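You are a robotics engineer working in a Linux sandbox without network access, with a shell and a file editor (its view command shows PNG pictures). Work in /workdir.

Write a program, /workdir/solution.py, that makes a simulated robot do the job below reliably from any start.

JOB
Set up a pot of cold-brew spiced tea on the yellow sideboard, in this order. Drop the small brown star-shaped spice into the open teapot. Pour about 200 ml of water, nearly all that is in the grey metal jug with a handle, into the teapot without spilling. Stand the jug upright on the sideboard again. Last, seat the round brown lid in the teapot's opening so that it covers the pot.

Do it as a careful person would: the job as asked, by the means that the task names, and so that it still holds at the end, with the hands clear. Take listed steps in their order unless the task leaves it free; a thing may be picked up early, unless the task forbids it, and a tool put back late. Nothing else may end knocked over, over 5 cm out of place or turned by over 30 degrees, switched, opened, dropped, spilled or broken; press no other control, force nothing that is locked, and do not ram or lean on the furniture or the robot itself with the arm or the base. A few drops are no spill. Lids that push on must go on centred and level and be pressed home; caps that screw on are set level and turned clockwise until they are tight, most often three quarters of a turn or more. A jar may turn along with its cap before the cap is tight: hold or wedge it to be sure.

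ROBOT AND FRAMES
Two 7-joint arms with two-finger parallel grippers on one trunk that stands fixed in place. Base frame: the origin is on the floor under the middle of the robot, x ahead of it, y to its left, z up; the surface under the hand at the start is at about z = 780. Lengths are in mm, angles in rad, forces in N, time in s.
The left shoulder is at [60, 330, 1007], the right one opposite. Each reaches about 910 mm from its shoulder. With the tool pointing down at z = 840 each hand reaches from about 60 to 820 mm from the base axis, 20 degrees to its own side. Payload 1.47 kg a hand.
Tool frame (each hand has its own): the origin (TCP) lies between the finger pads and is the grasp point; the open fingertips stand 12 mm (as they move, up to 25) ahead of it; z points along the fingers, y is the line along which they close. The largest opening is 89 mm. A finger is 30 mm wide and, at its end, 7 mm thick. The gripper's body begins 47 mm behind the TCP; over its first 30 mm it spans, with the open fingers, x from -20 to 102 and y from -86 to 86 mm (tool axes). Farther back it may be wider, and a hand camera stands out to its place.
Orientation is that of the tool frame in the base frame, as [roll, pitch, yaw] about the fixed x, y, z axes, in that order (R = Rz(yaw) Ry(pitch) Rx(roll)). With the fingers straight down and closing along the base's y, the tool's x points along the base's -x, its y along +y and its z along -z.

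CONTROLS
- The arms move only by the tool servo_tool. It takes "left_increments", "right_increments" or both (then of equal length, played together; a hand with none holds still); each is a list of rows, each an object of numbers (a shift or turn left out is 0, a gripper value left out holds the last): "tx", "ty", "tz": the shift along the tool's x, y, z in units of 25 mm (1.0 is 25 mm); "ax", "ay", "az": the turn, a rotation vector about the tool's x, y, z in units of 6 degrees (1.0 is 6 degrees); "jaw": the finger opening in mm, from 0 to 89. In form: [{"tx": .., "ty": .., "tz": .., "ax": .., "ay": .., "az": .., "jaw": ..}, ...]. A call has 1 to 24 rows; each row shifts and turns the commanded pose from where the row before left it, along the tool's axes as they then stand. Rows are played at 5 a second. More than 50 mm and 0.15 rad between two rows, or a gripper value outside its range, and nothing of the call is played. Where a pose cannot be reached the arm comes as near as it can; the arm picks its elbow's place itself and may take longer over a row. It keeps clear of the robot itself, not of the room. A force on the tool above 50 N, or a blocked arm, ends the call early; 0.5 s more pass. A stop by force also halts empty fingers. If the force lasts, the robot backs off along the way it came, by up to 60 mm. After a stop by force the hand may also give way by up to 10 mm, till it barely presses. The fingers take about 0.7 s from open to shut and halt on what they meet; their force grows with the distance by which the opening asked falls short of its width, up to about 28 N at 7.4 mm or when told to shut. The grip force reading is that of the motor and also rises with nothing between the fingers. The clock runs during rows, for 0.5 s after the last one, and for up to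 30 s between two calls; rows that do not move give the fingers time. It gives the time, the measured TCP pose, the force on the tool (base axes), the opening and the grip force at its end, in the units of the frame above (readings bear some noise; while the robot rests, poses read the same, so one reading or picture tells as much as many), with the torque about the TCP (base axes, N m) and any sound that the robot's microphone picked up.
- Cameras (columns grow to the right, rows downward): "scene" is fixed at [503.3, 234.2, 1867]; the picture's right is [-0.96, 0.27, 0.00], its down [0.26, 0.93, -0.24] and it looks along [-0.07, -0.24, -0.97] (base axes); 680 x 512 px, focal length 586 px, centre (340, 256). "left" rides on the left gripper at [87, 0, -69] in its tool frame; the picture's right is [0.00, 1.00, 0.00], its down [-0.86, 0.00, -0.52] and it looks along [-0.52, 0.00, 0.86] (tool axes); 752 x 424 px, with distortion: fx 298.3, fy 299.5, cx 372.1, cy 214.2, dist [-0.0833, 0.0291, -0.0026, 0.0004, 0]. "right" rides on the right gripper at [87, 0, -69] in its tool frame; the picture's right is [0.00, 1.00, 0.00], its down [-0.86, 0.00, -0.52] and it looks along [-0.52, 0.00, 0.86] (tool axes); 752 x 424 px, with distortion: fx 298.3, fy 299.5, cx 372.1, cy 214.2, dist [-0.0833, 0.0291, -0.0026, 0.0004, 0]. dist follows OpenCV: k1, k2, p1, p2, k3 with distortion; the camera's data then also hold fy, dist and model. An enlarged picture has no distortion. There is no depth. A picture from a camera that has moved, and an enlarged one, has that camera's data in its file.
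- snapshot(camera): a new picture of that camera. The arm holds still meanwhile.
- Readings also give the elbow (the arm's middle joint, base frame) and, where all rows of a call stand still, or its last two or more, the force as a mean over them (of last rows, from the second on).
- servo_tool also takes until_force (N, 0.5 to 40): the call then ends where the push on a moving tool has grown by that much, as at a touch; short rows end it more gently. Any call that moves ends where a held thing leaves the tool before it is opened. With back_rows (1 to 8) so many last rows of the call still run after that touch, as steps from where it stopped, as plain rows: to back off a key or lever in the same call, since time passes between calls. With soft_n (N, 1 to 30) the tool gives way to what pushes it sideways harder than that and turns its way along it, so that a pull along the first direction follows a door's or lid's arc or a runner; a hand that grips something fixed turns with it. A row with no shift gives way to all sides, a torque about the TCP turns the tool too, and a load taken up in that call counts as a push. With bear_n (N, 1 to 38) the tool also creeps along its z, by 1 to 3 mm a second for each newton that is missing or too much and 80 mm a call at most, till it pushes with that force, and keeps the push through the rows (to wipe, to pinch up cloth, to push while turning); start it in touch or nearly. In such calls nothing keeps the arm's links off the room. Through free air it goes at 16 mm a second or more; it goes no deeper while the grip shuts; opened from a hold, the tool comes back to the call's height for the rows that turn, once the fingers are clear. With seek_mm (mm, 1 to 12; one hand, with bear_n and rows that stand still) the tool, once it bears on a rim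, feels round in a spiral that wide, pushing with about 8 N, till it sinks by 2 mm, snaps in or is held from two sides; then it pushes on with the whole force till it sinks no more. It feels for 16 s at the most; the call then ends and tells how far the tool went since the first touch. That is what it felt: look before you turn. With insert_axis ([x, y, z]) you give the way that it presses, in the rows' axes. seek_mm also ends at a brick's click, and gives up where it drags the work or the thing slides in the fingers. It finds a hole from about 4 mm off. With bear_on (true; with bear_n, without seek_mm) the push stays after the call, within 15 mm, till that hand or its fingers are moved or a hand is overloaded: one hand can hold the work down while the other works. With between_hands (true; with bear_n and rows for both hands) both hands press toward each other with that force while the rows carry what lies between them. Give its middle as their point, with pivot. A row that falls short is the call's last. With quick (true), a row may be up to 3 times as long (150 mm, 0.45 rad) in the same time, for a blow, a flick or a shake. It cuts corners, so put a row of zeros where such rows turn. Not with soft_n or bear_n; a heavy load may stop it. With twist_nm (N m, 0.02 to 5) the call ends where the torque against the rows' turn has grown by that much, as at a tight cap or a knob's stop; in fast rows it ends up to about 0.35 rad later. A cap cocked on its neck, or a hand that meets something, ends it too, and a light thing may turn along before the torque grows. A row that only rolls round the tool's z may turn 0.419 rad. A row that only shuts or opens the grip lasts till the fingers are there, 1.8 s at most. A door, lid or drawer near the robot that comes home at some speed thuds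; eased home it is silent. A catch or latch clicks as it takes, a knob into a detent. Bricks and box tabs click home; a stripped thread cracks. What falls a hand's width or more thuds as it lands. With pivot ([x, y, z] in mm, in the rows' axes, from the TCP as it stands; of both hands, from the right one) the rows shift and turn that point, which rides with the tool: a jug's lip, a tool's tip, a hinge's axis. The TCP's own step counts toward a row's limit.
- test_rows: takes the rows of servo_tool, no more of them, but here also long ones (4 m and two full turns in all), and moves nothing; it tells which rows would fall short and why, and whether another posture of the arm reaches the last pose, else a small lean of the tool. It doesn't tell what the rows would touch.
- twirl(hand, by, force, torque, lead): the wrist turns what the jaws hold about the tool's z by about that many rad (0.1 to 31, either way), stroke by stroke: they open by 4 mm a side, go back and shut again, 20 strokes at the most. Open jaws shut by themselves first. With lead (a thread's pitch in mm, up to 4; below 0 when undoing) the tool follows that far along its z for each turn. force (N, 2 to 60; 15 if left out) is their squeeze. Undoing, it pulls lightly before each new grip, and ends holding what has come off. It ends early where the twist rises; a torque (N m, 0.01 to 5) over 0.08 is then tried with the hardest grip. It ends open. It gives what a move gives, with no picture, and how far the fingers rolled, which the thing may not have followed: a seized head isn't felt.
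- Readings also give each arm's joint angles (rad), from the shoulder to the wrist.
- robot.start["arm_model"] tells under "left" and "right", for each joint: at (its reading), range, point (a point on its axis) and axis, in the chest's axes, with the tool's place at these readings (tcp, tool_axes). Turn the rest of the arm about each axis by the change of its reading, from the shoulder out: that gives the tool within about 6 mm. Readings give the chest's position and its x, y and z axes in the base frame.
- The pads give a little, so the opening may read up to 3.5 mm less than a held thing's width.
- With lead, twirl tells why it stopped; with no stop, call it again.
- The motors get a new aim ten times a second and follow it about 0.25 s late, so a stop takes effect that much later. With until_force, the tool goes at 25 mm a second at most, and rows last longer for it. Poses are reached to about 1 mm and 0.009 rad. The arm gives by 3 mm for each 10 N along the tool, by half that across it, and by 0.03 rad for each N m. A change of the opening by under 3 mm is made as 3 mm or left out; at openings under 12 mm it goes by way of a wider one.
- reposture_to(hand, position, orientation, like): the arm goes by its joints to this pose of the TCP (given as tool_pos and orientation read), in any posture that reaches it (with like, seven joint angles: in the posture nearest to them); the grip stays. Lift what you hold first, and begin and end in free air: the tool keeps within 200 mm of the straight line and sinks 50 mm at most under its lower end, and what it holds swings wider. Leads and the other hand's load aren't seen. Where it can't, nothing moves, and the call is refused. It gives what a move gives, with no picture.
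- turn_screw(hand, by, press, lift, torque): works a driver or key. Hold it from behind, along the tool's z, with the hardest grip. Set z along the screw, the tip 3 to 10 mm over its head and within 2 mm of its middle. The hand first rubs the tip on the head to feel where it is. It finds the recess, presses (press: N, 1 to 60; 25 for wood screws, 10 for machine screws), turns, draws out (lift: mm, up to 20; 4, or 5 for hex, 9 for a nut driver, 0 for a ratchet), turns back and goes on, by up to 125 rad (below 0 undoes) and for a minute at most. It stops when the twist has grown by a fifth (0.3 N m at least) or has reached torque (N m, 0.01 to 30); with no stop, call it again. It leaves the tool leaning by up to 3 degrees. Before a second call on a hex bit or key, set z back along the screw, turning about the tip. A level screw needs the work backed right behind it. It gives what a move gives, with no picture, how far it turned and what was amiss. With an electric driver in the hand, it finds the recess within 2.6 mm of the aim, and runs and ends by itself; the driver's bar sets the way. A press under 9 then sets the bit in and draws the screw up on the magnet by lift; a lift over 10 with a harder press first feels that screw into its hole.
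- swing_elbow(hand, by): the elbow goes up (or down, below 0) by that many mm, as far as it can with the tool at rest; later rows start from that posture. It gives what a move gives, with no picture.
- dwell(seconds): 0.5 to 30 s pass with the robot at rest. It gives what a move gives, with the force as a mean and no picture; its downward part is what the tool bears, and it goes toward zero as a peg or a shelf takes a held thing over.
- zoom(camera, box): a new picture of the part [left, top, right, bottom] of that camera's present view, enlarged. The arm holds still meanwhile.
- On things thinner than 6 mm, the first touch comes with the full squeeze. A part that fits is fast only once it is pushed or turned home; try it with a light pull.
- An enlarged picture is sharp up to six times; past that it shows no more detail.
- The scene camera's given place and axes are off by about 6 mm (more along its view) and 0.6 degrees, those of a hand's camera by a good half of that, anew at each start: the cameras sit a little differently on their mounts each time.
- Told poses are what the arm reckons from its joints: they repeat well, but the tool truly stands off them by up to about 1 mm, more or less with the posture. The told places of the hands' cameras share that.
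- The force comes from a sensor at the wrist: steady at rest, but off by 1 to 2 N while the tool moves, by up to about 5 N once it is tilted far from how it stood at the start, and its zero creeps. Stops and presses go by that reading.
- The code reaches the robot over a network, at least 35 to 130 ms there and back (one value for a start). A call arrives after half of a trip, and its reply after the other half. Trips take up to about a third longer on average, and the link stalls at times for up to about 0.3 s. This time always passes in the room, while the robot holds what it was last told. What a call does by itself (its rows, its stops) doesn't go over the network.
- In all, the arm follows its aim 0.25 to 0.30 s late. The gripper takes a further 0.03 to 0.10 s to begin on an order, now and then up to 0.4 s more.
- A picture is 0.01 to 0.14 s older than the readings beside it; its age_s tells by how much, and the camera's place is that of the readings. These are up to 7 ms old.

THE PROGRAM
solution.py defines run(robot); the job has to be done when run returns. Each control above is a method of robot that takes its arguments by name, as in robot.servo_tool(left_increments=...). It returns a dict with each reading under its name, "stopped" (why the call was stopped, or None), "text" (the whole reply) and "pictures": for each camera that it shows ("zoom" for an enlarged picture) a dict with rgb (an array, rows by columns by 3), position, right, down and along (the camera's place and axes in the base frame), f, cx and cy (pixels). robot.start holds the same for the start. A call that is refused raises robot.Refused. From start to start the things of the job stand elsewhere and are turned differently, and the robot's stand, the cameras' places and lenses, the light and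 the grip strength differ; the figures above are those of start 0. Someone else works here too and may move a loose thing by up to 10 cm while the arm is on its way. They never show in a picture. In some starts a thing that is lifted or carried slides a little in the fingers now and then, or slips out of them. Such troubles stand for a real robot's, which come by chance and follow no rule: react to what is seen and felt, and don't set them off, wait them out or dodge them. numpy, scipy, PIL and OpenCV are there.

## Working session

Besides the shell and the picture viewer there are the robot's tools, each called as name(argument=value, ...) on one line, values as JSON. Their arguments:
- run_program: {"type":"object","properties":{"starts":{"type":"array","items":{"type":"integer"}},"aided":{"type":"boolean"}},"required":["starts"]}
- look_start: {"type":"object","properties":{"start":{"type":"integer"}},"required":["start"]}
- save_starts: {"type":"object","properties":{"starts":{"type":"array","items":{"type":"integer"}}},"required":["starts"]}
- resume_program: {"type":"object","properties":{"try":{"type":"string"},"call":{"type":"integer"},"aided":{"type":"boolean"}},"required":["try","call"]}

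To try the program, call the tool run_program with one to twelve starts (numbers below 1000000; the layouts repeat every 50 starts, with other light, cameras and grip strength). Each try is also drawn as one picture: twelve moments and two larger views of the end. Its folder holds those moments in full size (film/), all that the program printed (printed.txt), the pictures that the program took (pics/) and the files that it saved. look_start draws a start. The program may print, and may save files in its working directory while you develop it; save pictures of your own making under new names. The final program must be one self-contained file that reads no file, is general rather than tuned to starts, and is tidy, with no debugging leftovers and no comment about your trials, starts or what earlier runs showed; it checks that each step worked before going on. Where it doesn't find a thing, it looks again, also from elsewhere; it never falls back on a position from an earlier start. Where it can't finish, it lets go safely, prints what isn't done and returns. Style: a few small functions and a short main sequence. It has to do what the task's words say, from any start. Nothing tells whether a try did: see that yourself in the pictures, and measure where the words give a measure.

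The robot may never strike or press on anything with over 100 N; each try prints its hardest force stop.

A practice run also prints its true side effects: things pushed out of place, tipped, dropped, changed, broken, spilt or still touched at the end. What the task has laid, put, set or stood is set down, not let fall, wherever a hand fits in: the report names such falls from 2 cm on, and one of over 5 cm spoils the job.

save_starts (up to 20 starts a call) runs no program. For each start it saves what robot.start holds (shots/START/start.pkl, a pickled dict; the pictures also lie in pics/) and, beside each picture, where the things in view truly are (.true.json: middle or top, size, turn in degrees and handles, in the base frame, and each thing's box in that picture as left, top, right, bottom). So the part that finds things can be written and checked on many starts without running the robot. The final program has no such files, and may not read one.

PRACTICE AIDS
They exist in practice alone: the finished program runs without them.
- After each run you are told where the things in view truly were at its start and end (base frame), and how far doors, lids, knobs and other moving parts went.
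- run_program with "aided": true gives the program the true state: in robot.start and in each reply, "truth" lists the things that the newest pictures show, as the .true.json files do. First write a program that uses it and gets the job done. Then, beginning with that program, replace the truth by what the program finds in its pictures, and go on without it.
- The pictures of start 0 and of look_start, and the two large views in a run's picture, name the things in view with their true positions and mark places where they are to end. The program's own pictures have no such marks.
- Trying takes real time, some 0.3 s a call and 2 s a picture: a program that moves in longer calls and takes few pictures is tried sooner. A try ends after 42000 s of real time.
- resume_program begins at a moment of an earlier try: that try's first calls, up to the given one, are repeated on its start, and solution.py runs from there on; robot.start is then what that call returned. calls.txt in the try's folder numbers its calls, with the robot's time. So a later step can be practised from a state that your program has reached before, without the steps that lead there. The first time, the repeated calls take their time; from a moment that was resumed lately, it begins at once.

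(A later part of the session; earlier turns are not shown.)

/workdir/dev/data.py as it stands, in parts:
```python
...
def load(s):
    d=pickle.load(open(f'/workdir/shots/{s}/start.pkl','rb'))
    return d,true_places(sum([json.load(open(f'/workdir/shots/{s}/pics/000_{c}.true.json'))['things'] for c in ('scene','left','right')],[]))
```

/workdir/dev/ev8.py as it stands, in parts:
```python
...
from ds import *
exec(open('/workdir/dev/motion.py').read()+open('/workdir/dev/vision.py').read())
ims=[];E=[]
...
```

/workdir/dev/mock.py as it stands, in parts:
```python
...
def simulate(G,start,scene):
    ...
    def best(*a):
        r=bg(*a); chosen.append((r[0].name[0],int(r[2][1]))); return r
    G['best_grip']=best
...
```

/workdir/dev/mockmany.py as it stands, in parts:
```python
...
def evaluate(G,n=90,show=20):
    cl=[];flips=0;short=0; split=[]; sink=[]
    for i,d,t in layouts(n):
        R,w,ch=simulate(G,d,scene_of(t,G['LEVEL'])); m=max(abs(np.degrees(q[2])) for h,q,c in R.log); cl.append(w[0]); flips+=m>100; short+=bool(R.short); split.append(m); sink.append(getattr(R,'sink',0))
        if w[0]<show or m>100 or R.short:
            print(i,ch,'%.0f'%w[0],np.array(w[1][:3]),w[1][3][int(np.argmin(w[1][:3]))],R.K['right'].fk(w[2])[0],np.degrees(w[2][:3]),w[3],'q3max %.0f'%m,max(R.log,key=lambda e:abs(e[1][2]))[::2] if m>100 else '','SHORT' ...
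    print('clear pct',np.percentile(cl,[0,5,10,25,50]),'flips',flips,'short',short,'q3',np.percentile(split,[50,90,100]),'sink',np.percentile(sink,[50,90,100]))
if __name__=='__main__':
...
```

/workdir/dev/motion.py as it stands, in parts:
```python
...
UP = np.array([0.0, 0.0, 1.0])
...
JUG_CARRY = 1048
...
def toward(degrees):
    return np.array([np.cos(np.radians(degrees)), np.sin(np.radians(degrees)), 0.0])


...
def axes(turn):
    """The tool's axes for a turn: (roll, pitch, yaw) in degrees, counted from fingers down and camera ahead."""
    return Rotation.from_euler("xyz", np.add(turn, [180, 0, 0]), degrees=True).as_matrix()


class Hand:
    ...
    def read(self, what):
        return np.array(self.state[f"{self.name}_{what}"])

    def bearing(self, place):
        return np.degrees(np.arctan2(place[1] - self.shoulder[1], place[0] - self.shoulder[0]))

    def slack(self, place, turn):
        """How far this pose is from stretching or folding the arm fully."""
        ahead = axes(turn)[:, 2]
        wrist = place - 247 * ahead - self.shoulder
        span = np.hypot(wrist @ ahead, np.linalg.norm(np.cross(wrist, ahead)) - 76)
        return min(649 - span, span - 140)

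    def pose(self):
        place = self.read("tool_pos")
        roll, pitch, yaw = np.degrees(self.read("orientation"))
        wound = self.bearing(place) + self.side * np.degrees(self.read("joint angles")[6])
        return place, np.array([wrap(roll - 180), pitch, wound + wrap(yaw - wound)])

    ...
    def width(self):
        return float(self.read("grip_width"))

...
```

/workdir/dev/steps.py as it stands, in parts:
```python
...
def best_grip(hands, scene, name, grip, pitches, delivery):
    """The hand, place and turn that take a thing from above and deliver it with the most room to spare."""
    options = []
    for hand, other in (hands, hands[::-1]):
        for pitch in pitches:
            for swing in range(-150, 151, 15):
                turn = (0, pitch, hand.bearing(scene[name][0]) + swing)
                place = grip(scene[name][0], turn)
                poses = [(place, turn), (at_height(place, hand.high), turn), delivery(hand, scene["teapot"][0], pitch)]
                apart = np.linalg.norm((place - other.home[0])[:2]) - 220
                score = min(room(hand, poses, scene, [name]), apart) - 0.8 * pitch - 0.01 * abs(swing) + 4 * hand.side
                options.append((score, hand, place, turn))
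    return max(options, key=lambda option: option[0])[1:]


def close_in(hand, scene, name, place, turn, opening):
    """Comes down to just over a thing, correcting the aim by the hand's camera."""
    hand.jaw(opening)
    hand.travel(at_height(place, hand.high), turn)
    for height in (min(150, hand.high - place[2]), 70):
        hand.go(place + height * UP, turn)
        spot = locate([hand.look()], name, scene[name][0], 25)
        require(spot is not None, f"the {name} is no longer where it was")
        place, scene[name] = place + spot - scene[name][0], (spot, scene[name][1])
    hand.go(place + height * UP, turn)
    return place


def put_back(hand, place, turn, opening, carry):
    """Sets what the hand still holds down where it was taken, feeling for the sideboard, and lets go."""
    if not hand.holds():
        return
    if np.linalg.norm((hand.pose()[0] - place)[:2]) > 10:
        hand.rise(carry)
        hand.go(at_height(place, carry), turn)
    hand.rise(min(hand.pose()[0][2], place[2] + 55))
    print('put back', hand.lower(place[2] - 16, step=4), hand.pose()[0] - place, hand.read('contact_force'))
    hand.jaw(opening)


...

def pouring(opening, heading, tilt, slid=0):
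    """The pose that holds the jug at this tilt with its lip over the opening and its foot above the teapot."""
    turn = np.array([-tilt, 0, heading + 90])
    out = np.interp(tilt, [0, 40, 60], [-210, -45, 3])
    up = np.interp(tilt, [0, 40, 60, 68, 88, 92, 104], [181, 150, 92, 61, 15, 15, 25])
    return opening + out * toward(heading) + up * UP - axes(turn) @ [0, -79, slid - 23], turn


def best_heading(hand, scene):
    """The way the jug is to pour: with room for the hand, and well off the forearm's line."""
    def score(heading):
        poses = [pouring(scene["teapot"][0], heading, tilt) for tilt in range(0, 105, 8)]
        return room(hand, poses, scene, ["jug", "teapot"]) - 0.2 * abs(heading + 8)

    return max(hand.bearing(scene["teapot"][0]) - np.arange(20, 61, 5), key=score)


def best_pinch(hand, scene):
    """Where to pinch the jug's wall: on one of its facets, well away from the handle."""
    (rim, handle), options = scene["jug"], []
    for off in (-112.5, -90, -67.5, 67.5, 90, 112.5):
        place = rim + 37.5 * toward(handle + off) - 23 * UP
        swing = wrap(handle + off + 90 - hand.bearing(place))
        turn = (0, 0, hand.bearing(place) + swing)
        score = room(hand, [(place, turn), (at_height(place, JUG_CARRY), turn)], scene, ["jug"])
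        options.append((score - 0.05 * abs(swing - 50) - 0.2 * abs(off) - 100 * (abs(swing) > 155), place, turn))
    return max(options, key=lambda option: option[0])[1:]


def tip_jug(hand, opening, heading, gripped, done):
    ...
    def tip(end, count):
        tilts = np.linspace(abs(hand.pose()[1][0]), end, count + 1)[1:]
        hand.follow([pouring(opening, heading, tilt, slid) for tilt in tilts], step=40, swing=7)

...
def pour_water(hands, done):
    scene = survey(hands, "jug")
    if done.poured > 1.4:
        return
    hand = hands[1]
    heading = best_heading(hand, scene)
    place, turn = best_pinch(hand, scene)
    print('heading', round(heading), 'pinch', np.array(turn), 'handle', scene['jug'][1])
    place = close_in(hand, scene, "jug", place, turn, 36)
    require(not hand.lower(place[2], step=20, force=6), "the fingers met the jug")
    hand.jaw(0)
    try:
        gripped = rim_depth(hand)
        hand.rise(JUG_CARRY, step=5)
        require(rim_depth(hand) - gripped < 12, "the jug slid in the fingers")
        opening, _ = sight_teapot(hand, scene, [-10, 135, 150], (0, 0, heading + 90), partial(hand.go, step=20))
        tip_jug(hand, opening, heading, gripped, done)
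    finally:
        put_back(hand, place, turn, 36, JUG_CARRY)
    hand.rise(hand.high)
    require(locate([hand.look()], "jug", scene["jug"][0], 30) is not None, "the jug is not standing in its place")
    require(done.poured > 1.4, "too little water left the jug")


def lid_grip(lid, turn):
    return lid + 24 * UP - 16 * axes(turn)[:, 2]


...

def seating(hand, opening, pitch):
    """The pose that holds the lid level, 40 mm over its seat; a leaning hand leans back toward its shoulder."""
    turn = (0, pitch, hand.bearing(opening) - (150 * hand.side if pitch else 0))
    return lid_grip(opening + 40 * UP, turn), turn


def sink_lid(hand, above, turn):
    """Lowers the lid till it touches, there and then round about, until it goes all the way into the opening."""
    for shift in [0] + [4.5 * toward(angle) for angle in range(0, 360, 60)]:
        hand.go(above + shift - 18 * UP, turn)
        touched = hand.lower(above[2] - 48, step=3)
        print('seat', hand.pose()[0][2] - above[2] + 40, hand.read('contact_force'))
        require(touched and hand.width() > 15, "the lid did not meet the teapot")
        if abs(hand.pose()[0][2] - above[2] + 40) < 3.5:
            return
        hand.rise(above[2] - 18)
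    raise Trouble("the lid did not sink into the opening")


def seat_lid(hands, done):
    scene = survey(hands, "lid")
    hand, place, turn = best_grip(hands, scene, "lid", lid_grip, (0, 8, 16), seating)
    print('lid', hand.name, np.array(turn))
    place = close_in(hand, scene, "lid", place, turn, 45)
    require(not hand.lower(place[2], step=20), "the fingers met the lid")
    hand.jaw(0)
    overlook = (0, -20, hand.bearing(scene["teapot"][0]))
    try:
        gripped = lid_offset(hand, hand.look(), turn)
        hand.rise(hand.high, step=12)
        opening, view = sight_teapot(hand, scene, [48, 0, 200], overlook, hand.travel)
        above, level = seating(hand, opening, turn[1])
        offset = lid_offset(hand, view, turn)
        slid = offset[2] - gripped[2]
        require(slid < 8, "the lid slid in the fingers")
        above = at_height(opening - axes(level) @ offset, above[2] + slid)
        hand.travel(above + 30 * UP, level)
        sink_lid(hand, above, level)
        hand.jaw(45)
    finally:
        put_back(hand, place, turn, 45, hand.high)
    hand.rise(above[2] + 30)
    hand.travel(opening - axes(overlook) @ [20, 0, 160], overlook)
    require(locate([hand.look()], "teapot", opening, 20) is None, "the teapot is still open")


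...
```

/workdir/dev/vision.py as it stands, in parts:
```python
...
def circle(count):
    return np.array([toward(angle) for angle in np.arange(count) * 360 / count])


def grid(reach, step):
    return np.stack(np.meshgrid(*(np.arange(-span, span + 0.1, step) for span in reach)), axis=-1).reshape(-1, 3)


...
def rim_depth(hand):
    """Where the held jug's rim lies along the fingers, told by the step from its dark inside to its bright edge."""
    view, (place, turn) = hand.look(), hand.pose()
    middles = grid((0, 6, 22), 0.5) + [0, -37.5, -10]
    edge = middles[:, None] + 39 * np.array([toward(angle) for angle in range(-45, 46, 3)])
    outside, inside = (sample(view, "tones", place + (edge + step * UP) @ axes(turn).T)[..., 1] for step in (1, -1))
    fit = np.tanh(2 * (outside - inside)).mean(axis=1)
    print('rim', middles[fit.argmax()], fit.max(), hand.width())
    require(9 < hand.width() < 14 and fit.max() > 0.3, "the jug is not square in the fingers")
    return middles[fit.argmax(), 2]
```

View /tmp/a.png

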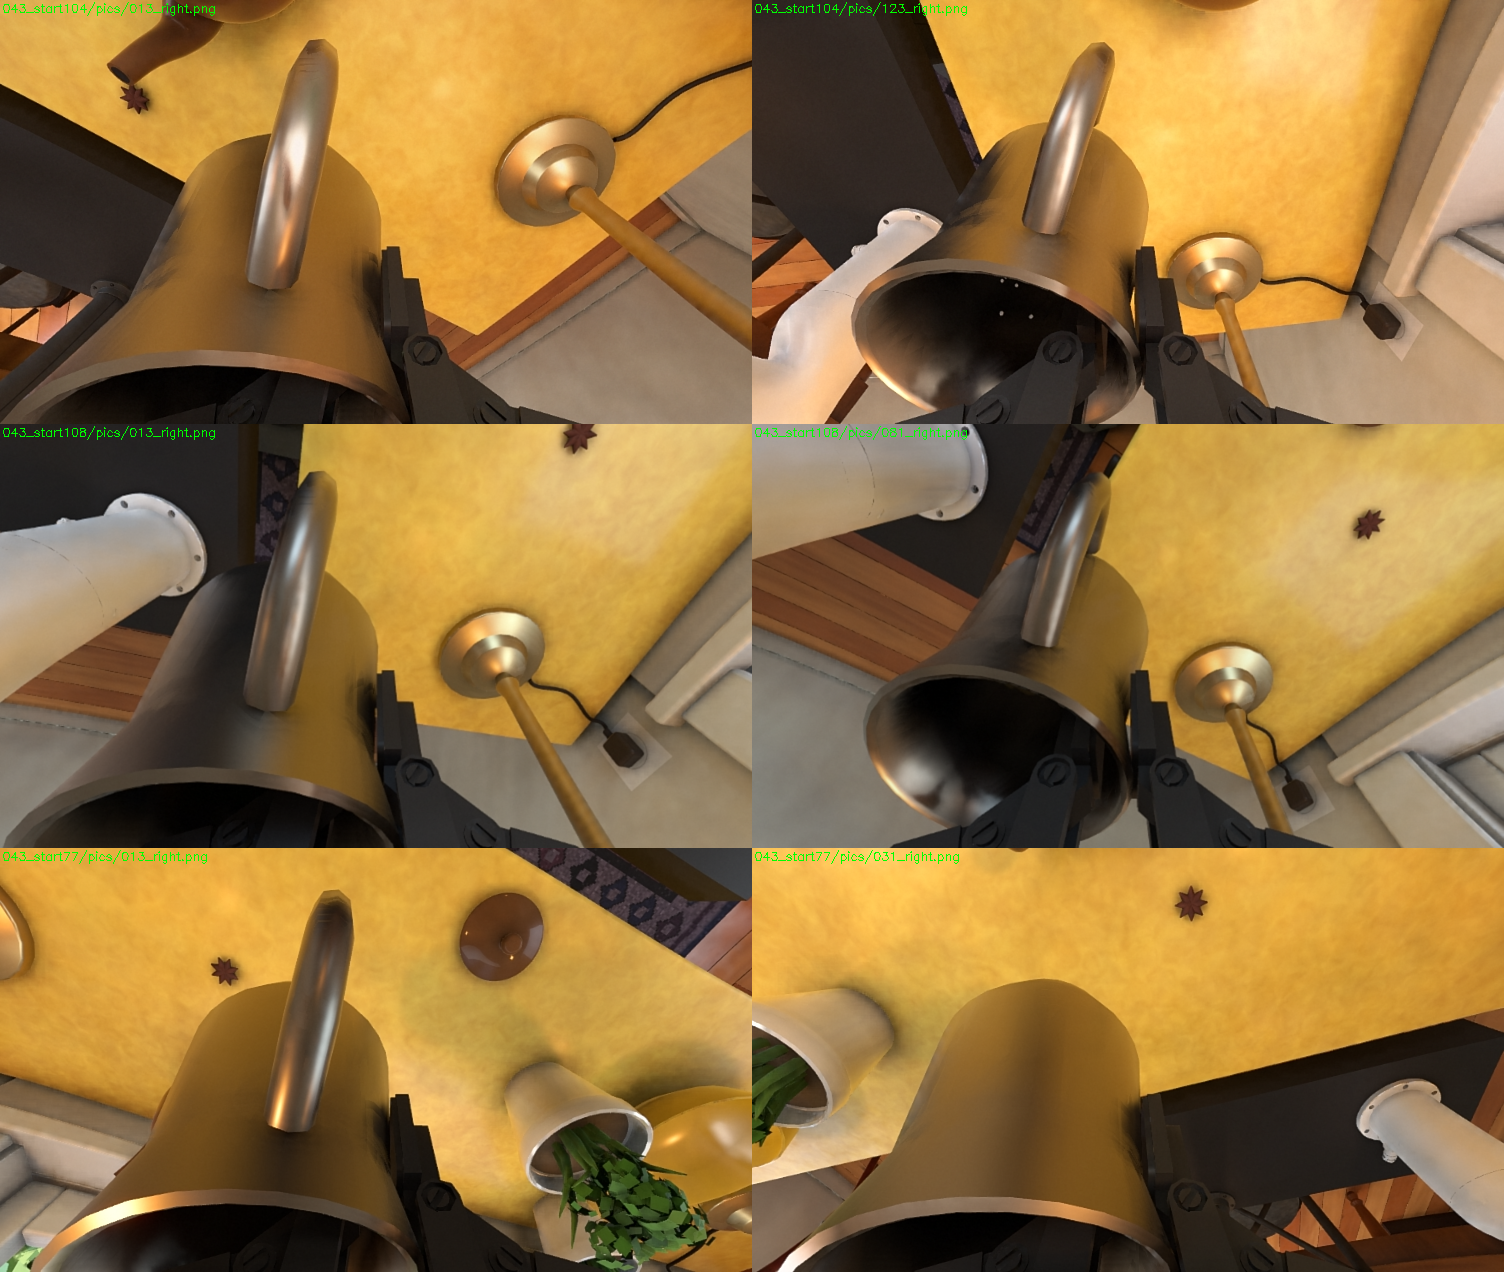

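```bash
cd /workdir; cp dev/steps.py dev/steps_shallow.py; python3 - <<'E'
s=open('dev/steps.py').read()
a=s.index('def pouring'); b=s.index('def best_heading')
s=s[:a]+'''def jug_lean(slid):
    """The jug's wall slopes, so it leans back in the fingers: the less, the further it has slid."""
    return 7.5 - 0.4 * slid


def pouring(opening, heading, tilt, slid=0):
    """The pose that holds the jug at this tilt with its lip over the opening and its foot above the teapot."""
    turn = np.array([-tilt - jug_lean(slid), 0, heading + 90])
    out = np.interp(tilt, [0, 40, 60], [-210, -45, 3])
    up = np.interp(tilt, [0, 40, 60, 68, 88, 92, 104], [190, 150, 92, 61, 15, 15, 25])
    return opening + out * toward(heading) + up * UP - axes(turn) @ [0, -74.5 - 0.25 * slid, 1.3 * slid - 46], turn


'''+s[b:]
s=s.replace("place = rim + 37.5 * toward(handle + off) - 23 * UP","place = rim + 42 * toward(handle + off) - 38 * UP")
s=s.replace("tilts = np.linspace(abs(hand.pose()[1][0]), end, count + 1)[1:]","tilts = np.linspace(-hand.pose()[1][0] - jug_lean(slid), end, count + 1)[1:]")
s=s.replace('close_in(hand, scene, "jug", place, turn, 36)','close_in(hand, scene, "jug", place, turn, 44)')
s=s.replace('put_back(hand, place, turn, 36, JUG_CARRY)','put_back(hand, place, turn, 44, JUG_CARRY)')
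s=s.replace("place[2] + 55))","place[2] + 70))")
s=s.replace("""    for height in (min(150, hand.high - place[2]), 70):""","""    for height in (min(150, hand.high - place[2]), 75):""")
a=s.index('def seating'); b=s.index('def sink_lid')
s=s[:a]+'''def seating(hand, opening, pitch):
    """The pose that holds the lid level, 40 mm over its seat, turned from the arm's line only as reach demands."""
    for swing in range(0, 151, 30):
        turn = (0, pitch, hand.bearing(opening) - swing * hand.side * (pitch > 0))
        place = lid_grip(opening + 40 * UP, turn)
        if hand.slack(place + 30 * UP, turn) > 15:
            break
    return place, turn


'''+s[b:]
s=s.replace("[4.5 * toward(angle) for angle in range(0, 360, 60)]","[*4.5 * circle(6), *9 * circle(12)]")
s=s.replace("lid_grip, (0, 8, 16), seating)","lid_grip, (-16, -8, 0, 8, 16), seating)")
s=s.replace("- 0.8 * pitch -","- 0.8 * abs(pitch) -")
s=s.replace("slid = offset[2] - gripped[2]","slid = max(offset[2] - gripped[2], 0)")
open('dev/steps.py','w').write(s)
v=open('dev/vision.py').read()
v=v.replace("middles = grid((0, 6, 22), 0.5) + [0, -37.5, -10]","middles = grid((0, 8, 24), 0.5) + [0, -36, -26]")
v=v.replace("range(-45, 46, 3)","range(-36, 37, 3)").replace("9 < hand.width() < 14","7.5 < hand.width() < 14")
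open('dev/vision.py','w').write(v)
k=open('dev/mock.py').read()
k=k.replace("chosen.append((r[0].name[0],int(r[2][1])))","chosen.append((r[0].name[0],int(r[2][1]),int(G['wrap'](a[-1](r[0],scene['teapot'][0],r[2][1])[1][2]-r[0].bearing(scene['teapot'][0])))))")
open('dev/mock.py','w').write(k)
k=open('dev/mockmany.py').read()
k=k.replace("cl=[];flips=0;","import collections; C=collections.Counter(); cl=[];flips=0;").replace("cl.append(w[0]);","cl.append(w[0]); C[ch[-1]]+=1;").replace("    print('clear pct'","    print(sorted(C.items()))\n    print('clear pct'")
open('dev/mockmany.py','w').write(k)
E
time python3 dev/mockmany.py - 150
cat > /tmp/v.py <<'E'
import sys,json; sys.path.insert(0,'/workdir/dev')
from ds import *
exec(open('/workdir/dev/motion.py').read()+open('/workdir/dev/vision.py').read())
print(json.load(open('runs/043_start104/pics/013_right.json')))
E
python3 /tmp/v.py
```

```text
88 [('r', 0, 0), ('l', 0, 0)] 5 [ 98. 107.   5.] wrist [ 450. -153. 1088.] [ 25. -16.  -1.] ['travel', 'park', 'attempt'] q3max 23  
93 [('r', 0, 0), ('l', 16, 0)] 19 [76. 84. 19.] fore [ 505. -163. 1048.] [21. -1. -1.] ['put_back', 'pour_water', 'attempt'] q3max 22  
118 [('r', 0, 0), ('l', 0, 0)] 15 [104. 119.  15.] wrist [ 457. -134. 1090.] [ 27. -13.  -1.] ['travel', 'park', 'attempt'] q3max 23  
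[(('l', -16, 0), 5), (('l', -8, 0), 4), (('l', 0, 0), 108), (('l', 8, -120), 3), (('l', 8, -90), 1), (('l', 8, -60), 2), (('l', 8, -30), 1), (('l', 8, 0), 14), (('l', 16, -120), 1), (('l', 16, -90), 1), (('l', 16, 0), 7), (('r', -8, 0), 1), (('r', 0, 0), 1), (('r', 8, 60), 1)]
clear pct [ 5. 28. 31. 38. 60.] flips 0 short 0 q3 [25. 38. 57.] sink [0. 1. 8.]
{'position': [502.0, -164.4, 1108.8], 'right': [0.5651, -0.825, -0.0048], 'down': [-0.7071, -0.4872, 0.5124], 'along': [-0.4251, -0.2862, -0.8587], 'f': 298.3, 'cx': 372.1, 'cy': 214.2, 'fy': 299.5, 'dist': [-0.0833, 0.0291, -0.0026, 0.0004, 0], 'model': 'radial', 'age_s': 0.08}
real	1m27.528s
user	1m25.998s
sys	0m0.294s
```

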